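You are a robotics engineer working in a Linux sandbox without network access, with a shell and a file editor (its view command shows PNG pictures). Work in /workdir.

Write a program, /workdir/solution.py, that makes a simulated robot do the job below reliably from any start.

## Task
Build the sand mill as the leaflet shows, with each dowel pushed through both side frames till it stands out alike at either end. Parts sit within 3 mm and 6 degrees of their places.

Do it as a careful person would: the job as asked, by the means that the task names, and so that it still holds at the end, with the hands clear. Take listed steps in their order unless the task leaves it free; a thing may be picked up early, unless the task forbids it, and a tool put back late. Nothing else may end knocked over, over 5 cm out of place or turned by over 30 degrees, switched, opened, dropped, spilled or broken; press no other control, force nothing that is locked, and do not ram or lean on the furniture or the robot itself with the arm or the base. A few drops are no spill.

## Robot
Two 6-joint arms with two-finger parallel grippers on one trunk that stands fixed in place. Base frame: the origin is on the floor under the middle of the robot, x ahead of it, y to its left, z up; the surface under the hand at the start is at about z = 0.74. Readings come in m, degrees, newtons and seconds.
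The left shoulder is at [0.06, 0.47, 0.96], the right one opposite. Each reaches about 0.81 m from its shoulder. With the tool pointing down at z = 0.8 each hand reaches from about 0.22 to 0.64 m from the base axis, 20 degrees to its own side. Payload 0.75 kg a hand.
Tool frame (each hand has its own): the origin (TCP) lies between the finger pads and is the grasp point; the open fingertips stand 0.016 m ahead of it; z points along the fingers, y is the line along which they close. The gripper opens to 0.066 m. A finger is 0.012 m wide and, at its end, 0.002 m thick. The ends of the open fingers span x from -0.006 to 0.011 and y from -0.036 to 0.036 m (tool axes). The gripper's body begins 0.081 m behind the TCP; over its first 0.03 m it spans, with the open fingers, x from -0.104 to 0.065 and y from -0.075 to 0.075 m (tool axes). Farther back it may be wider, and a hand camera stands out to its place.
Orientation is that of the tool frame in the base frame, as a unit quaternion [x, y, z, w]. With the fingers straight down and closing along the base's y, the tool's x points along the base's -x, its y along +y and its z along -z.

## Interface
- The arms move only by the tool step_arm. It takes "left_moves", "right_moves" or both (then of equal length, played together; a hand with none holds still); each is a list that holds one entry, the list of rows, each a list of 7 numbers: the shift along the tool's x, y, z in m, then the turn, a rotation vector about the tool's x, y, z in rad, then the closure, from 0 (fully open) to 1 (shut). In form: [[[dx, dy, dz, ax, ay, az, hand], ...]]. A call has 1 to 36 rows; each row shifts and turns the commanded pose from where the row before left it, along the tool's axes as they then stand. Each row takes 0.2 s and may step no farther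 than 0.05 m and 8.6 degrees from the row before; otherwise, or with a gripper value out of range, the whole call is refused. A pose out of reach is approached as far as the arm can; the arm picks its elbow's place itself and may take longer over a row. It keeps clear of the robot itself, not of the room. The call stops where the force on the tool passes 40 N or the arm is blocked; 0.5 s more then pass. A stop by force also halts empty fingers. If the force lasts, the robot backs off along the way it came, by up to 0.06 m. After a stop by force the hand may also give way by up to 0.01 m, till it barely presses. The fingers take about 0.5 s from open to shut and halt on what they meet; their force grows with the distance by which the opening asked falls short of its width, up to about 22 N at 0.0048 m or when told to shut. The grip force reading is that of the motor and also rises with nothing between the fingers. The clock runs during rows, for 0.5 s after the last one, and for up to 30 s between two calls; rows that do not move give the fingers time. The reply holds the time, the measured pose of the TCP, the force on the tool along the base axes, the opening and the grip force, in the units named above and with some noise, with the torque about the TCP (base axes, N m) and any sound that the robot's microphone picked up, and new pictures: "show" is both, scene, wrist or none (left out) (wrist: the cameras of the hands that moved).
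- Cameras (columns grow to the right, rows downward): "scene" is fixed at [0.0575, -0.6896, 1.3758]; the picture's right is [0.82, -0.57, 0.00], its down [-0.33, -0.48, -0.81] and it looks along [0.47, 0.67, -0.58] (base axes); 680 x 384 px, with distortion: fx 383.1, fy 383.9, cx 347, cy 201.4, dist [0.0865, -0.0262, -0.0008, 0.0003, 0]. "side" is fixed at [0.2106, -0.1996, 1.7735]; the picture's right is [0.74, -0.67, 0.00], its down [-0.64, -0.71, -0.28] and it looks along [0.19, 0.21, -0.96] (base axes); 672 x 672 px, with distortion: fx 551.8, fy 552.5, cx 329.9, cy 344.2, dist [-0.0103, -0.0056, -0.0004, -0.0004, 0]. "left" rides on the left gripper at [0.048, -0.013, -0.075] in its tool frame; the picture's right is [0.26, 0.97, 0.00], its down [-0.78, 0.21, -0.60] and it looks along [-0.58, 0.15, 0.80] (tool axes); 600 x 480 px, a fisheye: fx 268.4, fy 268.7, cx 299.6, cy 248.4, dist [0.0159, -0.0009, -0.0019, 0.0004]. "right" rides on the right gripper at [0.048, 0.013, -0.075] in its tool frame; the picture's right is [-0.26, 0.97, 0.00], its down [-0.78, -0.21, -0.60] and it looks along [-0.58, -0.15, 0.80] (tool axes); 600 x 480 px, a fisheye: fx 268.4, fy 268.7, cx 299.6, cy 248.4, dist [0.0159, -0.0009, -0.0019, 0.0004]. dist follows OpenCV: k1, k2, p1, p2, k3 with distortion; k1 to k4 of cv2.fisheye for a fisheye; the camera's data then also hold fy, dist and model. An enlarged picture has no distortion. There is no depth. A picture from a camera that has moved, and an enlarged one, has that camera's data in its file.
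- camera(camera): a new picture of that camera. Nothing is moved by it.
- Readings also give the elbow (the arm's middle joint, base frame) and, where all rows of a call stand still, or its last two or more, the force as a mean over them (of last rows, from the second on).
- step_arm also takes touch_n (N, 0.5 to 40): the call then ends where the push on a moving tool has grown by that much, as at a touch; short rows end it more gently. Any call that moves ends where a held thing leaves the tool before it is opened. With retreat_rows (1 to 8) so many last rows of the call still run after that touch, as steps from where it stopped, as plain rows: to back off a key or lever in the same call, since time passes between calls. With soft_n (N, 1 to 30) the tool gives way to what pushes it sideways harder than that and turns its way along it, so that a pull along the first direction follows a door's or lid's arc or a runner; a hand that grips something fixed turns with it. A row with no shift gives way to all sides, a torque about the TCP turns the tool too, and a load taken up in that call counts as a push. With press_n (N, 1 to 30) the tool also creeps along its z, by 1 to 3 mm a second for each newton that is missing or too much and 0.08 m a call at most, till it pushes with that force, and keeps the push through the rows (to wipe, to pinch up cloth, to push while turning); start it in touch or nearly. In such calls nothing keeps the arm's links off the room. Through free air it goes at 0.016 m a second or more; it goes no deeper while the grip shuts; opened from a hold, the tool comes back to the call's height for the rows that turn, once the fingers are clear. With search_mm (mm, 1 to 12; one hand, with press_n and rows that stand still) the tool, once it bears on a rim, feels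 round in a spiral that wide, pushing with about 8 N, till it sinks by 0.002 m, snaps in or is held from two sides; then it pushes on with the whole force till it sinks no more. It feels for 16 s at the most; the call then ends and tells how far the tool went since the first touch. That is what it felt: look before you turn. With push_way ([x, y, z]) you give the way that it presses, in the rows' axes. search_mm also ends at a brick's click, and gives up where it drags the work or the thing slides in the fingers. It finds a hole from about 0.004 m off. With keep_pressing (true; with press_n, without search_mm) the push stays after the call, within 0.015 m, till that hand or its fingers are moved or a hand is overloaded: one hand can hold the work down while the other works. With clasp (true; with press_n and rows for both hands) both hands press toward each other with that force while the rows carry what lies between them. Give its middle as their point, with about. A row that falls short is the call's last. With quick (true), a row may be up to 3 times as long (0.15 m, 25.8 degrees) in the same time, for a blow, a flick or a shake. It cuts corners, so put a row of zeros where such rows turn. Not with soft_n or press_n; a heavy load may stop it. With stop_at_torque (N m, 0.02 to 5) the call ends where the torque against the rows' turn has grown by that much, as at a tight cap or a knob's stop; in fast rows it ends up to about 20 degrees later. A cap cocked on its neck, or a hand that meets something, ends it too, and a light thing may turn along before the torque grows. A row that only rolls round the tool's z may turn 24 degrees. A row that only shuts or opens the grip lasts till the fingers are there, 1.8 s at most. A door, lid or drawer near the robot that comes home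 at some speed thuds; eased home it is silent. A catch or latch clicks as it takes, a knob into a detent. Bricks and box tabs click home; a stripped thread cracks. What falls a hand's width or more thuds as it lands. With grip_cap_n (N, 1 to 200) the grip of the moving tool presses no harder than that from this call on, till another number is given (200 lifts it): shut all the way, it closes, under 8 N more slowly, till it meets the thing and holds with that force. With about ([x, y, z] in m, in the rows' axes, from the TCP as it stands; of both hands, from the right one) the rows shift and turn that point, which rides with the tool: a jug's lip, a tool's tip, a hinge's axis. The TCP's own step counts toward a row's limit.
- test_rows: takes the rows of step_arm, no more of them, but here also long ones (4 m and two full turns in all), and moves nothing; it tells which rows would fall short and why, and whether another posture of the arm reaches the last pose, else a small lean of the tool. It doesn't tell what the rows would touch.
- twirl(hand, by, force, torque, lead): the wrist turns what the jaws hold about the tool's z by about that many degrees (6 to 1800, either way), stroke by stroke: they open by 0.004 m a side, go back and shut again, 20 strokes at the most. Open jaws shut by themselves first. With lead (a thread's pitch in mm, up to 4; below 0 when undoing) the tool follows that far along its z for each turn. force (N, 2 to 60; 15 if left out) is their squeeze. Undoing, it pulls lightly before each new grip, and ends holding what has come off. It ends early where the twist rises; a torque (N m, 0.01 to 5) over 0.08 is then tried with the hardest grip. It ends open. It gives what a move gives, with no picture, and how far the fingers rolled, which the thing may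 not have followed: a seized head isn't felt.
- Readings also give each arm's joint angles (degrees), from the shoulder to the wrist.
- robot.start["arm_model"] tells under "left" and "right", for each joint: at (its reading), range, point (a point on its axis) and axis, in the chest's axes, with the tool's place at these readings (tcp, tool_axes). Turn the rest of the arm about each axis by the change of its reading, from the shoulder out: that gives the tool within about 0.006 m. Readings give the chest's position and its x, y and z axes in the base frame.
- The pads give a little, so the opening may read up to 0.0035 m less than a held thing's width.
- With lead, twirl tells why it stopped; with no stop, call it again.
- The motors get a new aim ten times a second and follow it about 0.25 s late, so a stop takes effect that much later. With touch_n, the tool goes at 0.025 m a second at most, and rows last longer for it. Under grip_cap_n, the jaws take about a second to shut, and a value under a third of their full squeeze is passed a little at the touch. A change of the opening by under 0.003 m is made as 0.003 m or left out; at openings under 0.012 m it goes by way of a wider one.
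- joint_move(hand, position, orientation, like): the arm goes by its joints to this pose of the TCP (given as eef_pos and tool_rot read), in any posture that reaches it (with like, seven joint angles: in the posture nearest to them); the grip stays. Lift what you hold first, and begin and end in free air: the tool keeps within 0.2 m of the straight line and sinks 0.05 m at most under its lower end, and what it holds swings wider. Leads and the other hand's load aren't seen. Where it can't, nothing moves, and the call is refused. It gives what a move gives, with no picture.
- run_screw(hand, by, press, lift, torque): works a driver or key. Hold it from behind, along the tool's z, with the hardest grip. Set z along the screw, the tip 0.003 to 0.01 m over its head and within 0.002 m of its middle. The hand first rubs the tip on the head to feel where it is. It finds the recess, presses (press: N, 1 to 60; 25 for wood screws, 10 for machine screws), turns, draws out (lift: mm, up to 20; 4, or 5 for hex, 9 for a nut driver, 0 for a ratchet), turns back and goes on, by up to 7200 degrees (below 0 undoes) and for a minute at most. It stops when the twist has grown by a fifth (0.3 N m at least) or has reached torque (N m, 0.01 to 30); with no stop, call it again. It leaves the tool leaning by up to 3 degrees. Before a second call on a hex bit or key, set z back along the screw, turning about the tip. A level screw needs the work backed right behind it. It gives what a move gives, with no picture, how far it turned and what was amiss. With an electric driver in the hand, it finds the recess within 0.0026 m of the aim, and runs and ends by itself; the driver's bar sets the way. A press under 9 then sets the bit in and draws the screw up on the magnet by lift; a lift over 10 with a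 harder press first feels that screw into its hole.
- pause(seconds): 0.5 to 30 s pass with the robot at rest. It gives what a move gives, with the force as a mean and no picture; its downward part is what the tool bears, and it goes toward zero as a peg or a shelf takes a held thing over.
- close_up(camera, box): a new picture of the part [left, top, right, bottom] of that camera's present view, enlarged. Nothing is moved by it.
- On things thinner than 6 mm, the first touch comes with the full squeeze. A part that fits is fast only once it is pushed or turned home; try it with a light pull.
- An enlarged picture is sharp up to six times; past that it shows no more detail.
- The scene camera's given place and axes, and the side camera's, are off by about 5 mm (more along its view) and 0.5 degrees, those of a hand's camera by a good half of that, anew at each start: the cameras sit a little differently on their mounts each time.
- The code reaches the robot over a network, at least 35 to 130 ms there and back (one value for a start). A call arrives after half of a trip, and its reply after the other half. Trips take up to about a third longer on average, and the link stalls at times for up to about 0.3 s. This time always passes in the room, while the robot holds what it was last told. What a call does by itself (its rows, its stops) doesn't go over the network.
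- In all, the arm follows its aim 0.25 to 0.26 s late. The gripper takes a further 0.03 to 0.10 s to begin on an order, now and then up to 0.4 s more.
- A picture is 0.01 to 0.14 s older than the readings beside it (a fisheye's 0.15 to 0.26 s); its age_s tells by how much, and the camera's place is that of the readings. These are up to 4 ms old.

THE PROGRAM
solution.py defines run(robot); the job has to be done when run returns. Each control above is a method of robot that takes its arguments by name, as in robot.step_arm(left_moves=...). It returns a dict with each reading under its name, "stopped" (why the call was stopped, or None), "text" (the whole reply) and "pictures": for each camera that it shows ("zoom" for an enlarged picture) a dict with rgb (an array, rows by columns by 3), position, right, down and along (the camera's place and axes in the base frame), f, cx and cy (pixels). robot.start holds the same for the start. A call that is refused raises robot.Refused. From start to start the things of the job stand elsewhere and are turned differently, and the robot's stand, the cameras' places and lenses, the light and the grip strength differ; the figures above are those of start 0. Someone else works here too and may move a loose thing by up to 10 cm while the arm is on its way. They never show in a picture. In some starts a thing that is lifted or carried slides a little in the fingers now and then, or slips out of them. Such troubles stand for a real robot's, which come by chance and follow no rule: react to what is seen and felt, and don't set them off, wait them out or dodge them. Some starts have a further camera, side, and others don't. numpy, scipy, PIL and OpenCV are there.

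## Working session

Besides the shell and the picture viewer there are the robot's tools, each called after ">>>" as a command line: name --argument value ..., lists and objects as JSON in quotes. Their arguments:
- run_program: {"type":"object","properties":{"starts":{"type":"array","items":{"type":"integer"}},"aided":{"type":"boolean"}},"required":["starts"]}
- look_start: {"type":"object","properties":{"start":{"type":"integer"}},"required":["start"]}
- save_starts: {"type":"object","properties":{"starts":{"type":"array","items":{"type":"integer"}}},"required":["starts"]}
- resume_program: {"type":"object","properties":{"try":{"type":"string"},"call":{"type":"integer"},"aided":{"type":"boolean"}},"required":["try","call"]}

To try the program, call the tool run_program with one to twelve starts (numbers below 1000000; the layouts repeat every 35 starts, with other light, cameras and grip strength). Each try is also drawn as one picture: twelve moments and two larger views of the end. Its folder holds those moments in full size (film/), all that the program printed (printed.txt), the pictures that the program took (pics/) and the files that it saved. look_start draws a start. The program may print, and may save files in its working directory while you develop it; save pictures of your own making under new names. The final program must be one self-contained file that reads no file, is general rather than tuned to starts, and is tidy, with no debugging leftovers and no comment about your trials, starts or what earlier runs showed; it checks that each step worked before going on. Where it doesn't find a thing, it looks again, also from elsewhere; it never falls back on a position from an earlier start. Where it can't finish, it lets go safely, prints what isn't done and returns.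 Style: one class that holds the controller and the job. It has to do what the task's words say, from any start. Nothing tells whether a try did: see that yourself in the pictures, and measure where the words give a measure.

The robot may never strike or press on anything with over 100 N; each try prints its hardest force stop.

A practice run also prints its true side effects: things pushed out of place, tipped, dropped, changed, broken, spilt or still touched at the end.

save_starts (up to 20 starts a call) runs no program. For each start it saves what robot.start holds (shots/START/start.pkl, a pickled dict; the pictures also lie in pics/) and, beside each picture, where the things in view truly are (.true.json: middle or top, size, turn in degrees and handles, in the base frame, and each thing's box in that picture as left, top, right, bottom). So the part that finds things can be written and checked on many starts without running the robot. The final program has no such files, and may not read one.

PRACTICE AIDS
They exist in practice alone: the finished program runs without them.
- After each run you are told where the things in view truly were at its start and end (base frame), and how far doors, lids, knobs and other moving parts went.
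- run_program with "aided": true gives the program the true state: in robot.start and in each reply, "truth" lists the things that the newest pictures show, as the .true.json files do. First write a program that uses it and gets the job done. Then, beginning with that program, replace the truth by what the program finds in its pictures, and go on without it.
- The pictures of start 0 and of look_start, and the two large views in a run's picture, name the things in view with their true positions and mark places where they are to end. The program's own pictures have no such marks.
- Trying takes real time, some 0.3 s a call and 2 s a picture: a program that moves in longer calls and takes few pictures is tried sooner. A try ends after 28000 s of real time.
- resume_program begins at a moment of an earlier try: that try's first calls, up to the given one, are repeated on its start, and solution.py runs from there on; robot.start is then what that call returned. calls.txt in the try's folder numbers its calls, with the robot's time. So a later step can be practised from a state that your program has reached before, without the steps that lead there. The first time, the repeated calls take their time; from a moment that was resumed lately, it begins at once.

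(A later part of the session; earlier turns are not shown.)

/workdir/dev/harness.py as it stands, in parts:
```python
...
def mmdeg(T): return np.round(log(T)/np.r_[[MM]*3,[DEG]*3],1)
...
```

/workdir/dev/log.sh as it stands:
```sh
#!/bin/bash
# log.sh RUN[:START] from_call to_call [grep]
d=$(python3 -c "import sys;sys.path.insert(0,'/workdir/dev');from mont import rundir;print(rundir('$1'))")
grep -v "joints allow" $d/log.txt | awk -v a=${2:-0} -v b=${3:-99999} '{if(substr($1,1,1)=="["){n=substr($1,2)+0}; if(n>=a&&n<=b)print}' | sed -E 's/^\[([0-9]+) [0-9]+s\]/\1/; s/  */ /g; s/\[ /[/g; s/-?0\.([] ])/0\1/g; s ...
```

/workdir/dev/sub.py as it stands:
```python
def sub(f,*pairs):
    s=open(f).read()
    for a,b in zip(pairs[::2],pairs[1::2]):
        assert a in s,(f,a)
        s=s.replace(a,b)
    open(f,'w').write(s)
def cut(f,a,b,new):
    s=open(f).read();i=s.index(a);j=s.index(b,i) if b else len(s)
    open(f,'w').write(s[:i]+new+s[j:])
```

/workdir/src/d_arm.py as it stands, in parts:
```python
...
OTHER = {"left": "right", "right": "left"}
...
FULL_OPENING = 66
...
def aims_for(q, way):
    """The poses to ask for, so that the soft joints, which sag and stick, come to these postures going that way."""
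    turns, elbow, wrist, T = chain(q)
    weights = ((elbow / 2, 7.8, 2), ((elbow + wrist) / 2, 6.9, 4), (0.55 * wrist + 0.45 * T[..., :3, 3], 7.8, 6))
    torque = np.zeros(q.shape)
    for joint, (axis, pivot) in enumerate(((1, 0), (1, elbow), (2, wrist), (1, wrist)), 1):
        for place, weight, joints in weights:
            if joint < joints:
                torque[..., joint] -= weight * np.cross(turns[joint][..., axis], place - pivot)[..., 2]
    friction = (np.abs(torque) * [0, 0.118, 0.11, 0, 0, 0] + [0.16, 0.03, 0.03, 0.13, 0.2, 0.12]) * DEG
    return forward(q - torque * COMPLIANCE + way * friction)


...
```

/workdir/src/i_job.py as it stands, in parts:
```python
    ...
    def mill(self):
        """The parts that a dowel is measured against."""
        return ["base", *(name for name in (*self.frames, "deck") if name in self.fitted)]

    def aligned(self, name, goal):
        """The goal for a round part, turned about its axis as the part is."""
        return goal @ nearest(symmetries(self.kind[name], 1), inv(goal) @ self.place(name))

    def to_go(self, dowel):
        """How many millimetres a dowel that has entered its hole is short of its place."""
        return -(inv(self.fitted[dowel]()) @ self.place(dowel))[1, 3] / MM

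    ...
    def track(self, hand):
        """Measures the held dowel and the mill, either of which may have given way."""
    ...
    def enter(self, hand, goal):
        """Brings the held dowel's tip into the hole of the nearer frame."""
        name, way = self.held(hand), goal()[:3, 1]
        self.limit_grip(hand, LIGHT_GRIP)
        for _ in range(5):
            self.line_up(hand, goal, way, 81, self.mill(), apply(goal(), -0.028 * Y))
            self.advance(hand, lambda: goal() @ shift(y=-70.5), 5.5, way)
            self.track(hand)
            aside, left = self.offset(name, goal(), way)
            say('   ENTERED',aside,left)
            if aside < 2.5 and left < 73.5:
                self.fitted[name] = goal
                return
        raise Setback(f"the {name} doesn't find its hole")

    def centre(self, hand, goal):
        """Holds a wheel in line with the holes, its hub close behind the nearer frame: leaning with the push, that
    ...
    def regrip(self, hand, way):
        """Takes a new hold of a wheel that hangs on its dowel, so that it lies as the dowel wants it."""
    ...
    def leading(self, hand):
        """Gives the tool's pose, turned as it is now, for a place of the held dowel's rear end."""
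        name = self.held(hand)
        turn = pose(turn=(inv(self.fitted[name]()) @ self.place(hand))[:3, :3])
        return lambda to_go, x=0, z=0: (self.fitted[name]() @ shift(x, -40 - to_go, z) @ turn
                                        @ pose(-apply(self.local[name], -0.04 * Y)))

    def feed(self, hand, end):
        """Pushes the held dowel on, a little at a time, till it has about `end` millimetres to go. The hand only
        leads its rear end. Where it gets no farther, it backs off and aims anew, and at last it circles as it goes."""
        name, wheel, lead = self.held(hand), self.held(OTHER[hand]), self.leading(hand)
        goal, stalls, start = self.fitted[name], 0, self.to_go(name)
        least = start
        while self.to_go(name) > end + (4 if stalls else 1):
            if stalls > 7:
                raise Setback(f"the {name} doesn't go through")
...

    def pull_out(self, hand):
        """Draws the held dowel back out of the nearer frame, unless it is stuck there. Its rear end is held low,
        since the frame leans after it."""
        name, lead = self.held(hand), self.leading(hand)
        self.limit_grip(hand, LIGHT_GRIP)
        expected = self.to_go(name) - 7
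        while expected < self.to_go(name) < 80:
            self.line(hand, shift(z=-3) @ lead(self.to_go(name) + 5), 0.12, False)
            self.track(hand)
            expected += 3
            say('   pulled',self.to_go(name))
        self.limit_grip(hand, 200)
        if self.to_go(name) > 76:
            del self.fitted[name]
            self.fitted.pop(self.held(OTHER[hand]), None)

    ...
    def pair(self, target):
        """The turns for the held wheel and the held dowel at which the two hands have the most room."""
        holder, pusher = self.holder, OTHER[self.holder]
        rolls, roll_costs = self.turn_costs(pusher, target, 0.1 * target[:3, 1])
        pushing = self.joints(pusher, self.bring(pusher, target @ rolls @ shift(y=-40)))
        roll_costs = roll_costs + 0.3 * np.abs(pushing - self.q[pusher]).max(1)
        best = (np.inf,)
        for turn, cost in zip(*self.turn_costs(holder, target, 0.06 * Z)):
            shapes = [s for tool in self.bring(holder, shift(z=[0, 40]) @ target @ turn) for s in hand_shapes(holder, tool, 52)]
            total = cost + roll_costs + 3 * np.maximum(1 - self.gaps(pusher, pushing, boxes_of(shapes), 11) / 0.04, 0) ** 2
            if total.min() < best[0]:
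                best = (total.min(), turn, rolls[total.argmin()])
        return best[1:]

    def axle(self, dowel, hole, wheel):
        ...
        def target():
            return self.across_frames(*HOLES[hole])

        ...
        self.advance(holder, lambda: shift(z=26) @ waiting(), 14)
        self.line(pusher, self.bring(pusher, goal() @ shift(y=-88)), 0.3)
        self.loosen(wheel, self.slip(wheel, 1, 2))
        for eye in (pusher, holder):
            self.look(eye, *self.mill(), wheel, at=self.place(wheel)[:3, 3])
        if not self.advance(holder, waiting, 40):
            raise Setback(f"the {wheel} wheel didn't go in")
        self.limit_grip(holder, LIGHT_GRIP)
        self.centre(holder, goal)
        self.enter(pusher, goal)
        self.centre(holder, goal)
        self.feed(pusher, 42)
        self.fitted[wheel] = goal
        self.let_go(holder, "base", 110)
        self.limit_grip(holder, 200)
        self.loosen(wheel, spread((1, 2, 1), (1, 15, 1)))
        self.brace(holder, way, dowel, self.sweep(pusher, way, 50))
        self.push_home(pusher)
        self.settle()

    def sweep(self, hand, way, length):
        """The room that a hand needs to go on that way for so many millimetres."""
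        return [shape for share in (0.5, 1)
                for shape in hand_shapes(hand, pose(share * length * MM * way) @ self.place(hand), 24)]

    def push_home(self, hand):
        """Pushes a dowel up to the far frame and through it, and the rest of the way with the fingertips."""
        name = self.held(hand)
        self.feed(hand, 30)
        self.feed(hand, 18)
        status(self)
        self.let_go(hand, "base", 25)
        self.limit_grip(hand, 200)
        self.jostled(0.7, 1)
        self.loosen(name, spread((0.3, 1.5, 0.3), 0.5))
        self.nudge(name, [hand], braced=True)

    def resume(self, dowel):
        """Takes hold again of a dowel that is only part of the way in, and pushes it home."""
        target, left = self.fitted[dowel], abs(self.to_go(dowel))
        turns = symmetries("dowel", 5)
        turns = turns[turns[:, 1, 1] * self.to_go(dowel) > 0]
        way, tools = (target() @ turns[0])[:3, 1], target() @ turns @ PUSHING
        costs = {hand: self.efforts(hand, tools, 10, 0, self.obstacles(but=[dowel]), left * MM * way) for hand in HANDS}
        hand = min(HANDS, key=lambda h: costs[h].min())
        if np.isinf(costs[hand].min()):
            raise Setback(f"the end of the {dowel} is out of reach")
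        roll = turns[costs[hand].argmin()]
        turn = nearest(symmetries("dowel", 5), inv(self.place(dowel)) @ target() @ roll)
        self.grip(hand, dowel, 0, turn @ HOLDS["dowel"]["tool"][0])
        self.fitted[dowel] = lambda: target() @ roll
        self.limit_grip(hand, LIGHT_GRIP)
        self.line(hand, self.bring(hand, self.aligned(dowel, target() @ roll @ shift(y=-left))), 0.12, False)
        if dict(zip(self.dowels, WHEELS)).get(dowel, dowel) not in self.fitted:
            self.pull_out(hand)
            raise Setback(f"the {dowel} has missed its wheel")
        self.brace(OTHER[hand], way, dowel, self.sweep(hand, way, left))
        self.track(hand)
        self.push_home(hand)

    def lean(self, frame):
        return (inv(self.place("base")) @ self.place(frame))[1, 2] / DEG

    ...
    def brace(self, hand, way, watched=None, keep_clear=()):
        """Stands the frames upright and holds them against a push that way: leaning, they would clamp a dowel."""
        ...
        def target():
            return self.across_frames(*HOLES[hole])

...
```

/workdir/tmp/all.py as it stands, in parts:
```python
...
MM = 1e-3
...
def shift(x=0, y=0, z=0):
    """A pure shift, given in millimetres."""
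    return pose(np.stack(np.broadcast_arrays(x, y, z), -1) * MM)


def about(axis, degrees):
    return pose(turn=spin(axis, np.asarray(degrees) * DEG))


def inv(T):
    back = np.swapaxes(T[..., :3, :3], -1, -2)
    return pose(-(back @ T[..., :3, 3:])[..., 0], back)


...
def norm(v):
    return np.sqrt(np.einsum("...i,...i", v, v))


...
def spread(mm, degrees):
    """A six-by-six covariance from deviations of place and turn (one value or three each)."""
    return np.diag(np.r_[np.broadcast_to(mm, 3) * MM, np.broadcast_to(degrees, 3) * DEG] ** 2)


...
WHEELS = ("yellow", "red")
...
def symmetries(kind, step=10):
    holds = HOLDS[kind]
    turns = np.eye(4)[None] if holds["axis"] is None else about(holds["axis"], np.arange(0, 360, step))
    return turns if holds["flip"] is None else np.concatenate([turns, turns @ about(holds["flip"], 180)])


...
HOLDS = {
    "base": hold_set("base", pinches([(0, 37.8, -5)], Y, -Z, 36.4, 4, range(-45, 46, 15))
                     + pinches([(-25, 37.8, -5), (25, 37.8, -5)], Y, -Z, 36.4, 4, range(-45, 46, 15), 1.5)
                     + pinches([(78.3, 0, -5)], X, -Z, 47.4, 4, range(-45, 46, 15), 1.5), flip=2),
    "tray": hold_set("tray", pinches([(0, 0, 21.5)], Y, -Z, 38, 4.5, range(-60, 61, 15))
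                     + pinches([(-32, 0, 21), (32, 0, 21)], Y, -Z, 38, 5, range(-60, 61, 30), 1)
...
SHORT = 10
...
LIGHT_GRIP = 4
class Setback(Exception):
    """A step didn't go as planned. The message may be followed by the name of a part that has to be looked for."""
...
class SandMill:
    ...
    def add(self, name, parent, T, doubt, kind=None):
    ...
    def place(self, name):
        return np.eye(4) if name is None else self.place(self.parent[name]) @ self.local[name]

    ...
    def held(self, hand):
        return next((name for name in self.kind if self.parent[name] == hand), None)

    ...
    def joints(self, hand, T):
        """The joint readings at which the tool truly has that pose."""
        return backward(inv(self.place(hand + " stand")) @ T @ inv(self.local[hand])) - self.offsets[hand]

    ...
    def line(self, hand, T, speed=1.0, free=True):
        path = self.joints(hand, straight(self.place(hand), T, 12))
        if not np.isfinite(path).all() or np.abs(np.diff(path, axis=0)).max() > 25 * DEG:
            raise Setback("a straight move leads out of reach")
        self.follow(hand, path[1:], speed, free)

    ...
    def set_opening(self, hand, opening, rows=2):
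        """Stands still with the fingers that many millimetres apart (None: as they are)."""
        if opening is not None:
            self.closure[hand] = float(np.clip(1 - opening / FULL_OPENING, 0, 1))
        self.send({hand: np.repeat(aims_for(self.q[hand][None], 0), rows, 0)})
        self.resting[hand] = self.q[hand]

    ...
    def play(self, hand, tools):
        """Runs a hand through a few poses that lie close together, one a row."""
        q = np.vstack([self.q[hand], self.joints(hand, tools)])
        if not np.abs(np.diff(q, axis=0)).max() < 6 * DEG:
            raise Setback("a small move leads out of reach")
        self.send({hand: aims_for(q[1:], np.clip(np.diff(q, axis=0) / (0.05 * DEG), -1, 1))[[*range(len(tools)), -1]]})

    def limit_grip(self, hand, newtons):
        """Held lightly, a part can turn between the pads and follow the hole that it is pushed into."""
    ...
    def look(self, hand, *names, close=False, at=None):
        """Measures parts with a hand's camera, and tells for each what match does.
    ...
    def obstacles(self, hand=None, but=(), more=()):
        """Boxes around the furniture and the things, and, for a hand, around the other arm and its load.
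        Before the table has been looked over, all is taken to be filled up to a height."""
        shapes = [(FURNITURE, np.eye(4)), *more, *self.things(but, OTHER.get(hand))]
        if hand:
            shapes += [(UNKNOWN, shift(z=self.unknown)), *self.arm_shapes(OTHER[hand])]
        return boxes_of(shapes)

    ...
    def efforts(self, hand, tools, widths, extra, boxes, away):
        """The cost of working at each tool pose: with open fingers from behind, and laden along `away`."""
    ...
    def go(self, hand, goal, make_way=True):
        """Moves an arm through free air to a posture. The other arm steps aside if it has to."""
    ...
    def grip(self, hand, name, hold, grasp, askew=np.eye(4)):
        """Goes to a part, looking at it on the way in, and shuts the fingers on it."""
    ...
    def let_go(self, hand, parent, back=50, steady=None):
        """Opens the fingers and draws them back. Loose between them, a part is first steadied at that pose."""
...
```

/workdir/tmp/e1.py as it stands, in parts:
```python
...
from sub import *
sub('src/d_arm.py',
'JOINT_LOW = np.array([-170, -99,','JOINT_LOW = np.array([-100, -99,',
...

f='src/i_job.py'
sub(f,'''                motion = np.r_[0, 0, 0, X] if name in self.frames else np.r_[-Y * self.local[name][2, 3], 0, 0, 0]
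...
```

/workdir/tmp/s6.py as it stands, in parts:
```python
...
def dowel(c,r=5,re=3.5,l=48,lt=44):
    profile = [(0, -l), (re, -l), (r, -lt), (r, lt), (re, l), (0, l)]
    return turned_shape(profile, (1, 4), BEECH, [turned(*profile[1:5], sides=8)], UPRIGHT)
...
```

```bash
cd /workdir
cat > tmp/e2.py <<'EOF'
import sys;sys.path.insert(0,'/workdir/dev')
from sub import *
f='src/i_job.py'
cut(f,'    def feed(self','    def pull_out(self','''    def feed(self, hand, depth):
        """Pushes the held dowel on, a little at a time, till its tip is so many millimetres deep in the far frame. The
        hand only leads its rear end. Where it gets no farther, it backs off and aims anew, and then circles as it goes."""
        name, wheel, lead = self.held(hand), self.held(OTHER[hand]), self.leading(hand)
        goal = self.fitted[name]

        def end():
            return 51 - abs((inv(self.place(self.frames[0])) @ goal())[1, 3]) / MM - depth

        def progress():
            return (self.place(name) - self.place("base"))[:3, 3] @ goal()[:3, 1] / MM

        stalls, start = 0, progress()
        farthest = start
        while self.to_go(name) > end() + (2.5 if stalls else 1):
            if stalls > 7:
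                raise Setback(f"the {name} doesn't go through")
            radius = (0, 0, 1.2, 1.8, 0, 2.4, 1.2, 1.8)[stalls]
            if stalls:
                self.line(hand, lead(self.to_go(name) + 2.5), 0.12, False)
                self.track(hand)
                if wheel and stalls % 2 and self.to_go(name) < 58:
                    self.regrip(OTHER[hand], goal()[:3, 1])
                elif wheel:
                    self.centre(OTHER[hand], lambda: goal() @ about(1, 60 * stalls) @ shift(0.7 * (stalls > 2)))
            waiting = self.to_go(name)
            for _ in range(6 if stalls or farthest == start else 0):
                if norm((lead(self.to_go(name)) - self.place(hand))[:3, 3]) > 0.7 * MM:
                    self.line(hand, lead(waiting), 0.12, False)
            for _ in range(3):
                before = self.to_go(name)
                if radius:
                    share = np.linspace(0, 1, 9)[1:]
                    self.play(hand, lead(before - 4 * share, radius * np.sin(7 * share), radius * np.cos(7 * share)))
                else:
                    self.line(hand, lead(max(before - 3.5, end() - 1.5)), 0.12, False)
                say('   feed r%.1f'%radius,mmdeg(inv(goal())@self.place(name)@shift(y=-40))+[0,40,0,0,0,0],self.reply[hand+'_ft_force'],self.reply[OTHER[hand]+'_ft_force'])
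                if not end() < self.to_go(name) < before - 1.8:
                    break
            self.track(hand)
            say('   FED',stalls,'end %.1f'%end(),mmdeg(inv(goal())@self.place(name))[[0,1,2,3,5]],wheel and np.round((inv(goal())@self.place(wheel))[:3,3]/MM,1),np.round([self.lean(f) for f in self.frames],1),mmdeg(self.place('base'))[[0,1,5]])
            stalls, farthest = 0 if progress() > farthest + 1.5 else stalls + 1, max(farthest, progress())
            if wheel and self.to_go(name) < 64:
                self.fitted[wheel] = goal

''')
sub(f,'target @ rolls @ shift(y=-40)','target @ rolls @ shift(y=-20)')
cut(f,'''        self.centre(holder, goal)
        self.feed(pusher, 42)''','''        self.push_home(pusher)''','')
sub(f,'''        """Pushes a dowel up to the far frame and through it, and the rest of the way with the fingertips."""
        name = self.held(hand)
        self.feed(hand, 30)
        self.feed(hand, 18)
''','''        """Pushes a dowel up to the far frame and through it, and the rest of the way with the fingertips.
        A wheel is held till the dowel lies in both frames: let go sooner, it would cock and clamp the dowel."""
        name, other = self.held(hand), OTHER[hand]
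        wheel, goal = self.held(other), self.fitted[name]
        if wheel:
            self.centre(other, goal)
            self.feed(hand, 5)
            self.let_go(other, "base", 110)
            self.limit_grip(other, 200)
            self.brace(other, goal()[:3, 1], name, self.sweep(hand, goal()[:3, 1], 30))
            self.track(hand)
        self.feed(hand, -4)
        self.feed(hand, 7)
''')
cut(f,'''        if dict(zip(self.dowels, WHEELS)).get(dowel, dowel)''','''        self.track(hand)
        self.push_home(hand)

    def lean''','''        wheel = dict(zip(self.dowels, WHEELS)).get(dowel)
        if wheel is None:
            self.brace(OTHER[hand], way, dowel, self.sweep(hand, way, left))
        elif wheel in self.fitted:
            self.catch(OTHER[hand], wheel, target(), self.sweep(hand, way, left - SHORT))
        else:
            self.pull_out(hand)
            raise Setback(f"the {dowel} has missed its wheel")
''')
sub(f,'''    def lean(self, frame):''','''    def catch(self, hand, wheel, target, keep_clear):
        """Takes hold again of a wheel that hangs on its dowel."""
        self.add(wheel, "base", inv(self.place("base")) @ self.aligned(wheel, target), spread((1, 2, 1), (2, 15, 2)))
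        grasps = symmetries(wheel, 5) @ HOLDS[wheel]["tool"][0]
        costs = self.efforts(hand, self.place(wheel) @ grasps, 38, 0, self.obstacles(but=[wheel], more=keep_clear), 0.06 * Z)
        tool = self.place(wheel) @ grasps[costs.argmin()]
        self.set_opening(hand, FULL_OPENING)
        self.go(hand, self.joints(hand, tool @ shift(z=-110)), False)
        self.look(hand, *self.mill(), wheel, at=target[:3, 3])
        self.grip(hand, wheel, 0, self.aligned(wheel, inv(self.place(wheel)) @ tool @ inv(HOLDS[wheel]["tool"][0])) @ HOLDS[wheel]["tool"][0])
        self.limit_grip(hand, LIGHT_GRIP)

    def lean(self, frame):''')
sub('src/d_arm.py','[0.16, 0.03, 0.03, 0.13, 0.2, 0.12]','[0.16, -0.02, 0, 0.1, 0.17, 0.12]')
EOF
python3 tmp/e2.py; sed -n '/def axle/,/def sweep/p' src/i_job.py | tail -16; W=130 dev/log.sh 040:52 0 330 "SETBACK|MOVED|FOUND.*dowel|grip |put_aside|short" | head -40
```

```text
            raise Setback("the frames lean")
        self.line_up(holder, waiting, -Z, 62, self.mill())
        self.advance(holder, lambda: shift(z=26) @ waiting(), 14)
        self.line(pusher, self.bring(pusher, goal() @ shift(y=-88)), 0.3)
        self.loosen(wheel, self.slip(wheel, 1, 2))
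        for eye in (pusher, holder):
            self.look(eye, *self.mill(), wheel, at=self.place(wheel)[:3, 3])
        if not self.advance(holder, waiting, 40):
            raise Setback(f"the {wheel} wheel didn't go in")
        self.limit_grip(holder, LIGHT_GRIP)
        self.centre(holder, goal)
        self.enter(pusher, goal)
        self.push_home(pusher)
        self.settle()

    def sweep(self, hand, way, length):
20 FOUND dowel 1 [365.7 -270.3 755.4 -0.5 -0.5 86.1] 6.1
20 FOUND dowel 2 [368.4 -228.3 755. -0.3 -0.2 88. ] 2.7
20 FOUND dowel 3 [370.5 -184.2 755.3 -0.9 -0.8 87.3] 7.5
20 FOUND dowel 4 [373.2 -140.2 755.1 -0.5 -0.4 87.3] 8.0
20 put_aside sieve
20 grip left sieve 0
29 -> left tcp [372.26 181.8 765.78] open 52.7 F [1.3, -1.7, 1.9] grip 31.8
45 grip left base 2
53 -> left tcp [419.28 29.13 763.92] open 36.0 F [3.4, -3.6, 2.7] grip 31.9
65 grip left tray 9
72 SETBACK ("the tray isn't where it was", 'tray') ['assemble', 'g', 'g', 'seat', 'g', 'fetch', 'g', 'pick', 'g', 'grip']
72 limit_grip left 200
72 -> left tcp [336.72 -35.12 795.24] open 52.0 F [-0.3, -0.3, 1.1] grip 0.1
72 limit_grip right 200
72 -> right tcp [284.19 -519.58 1152.6 ] open 66.0 F [-1.0, 0.7, -0.9] grip 0.0
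89 grip right tray 55
100 -> right tcp [418.53 -79.82 771.01] open 37.0 F [-0.6, 0.2, -0.5] grip 31.8
105 grip left tray 9
116 -> left tcp [429.84 123.25 884.63] open 37.0 F [-0.2, -0.1, -1.2] grip 32.2
124 SETBACK ('the arm stopped in row 11 (left hand): the held thing left the tool; the commanded pose is now the measured one',) [
124 limit_grip left 200
124 -> left tcp [412.1 136.77 814.45] open 0.0 F [-2.3, 1.5, -0.2] grip 24.9
124 limit_grip right 200
124 -> right tcp [282.66 -520.25 1153.81] open 52.0 F [0.2, 0.4, -0.1] grip 0.1
143 grip left tray 6
153 -> left tcp [430.37 42.98 784.83] open 37.0 F [-0.8, 2.0, -0.2] grip 31.9
172 -> left tcp [414.52 137.41 779.61] open 37.0 F [0.9, -1.2, -0.6] grip 32.0
183 grip left frame 1 2
192 -> left tcp [566.41 374.72 855.33] open 5.3 F [-2.0, 0.9, -0.6] grip 32.0
221 -> left tcp [428.97 162.31 861.32] open 5.3 F [0.6, -1.0, -0.2] grip 32.2
234 grip left frame 2 2
243 -> left tcp [620.51 375.93 855.86] open 5.3 F [1.9, -0.6, -0.7] grip 31.7
264 -> left tcp [426.23 113.34 856.37] open 5.3 F [0.1, -0.6, -1.1] grip 32.4
284 put_aside yellow left
284 grip right yellow 5
293 -> right tcp [553.15 11.78 776.93] open 55.0 F [1.6, 0.8, -0.2] grip 31.8
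304 grip left dowel 4 14
317 -> left tcp [325.45 -128.22 762.25] open 8.5 F [-0.3, 0.3, 0.8] grip 31.6
323 grip right dowel 4 0
```

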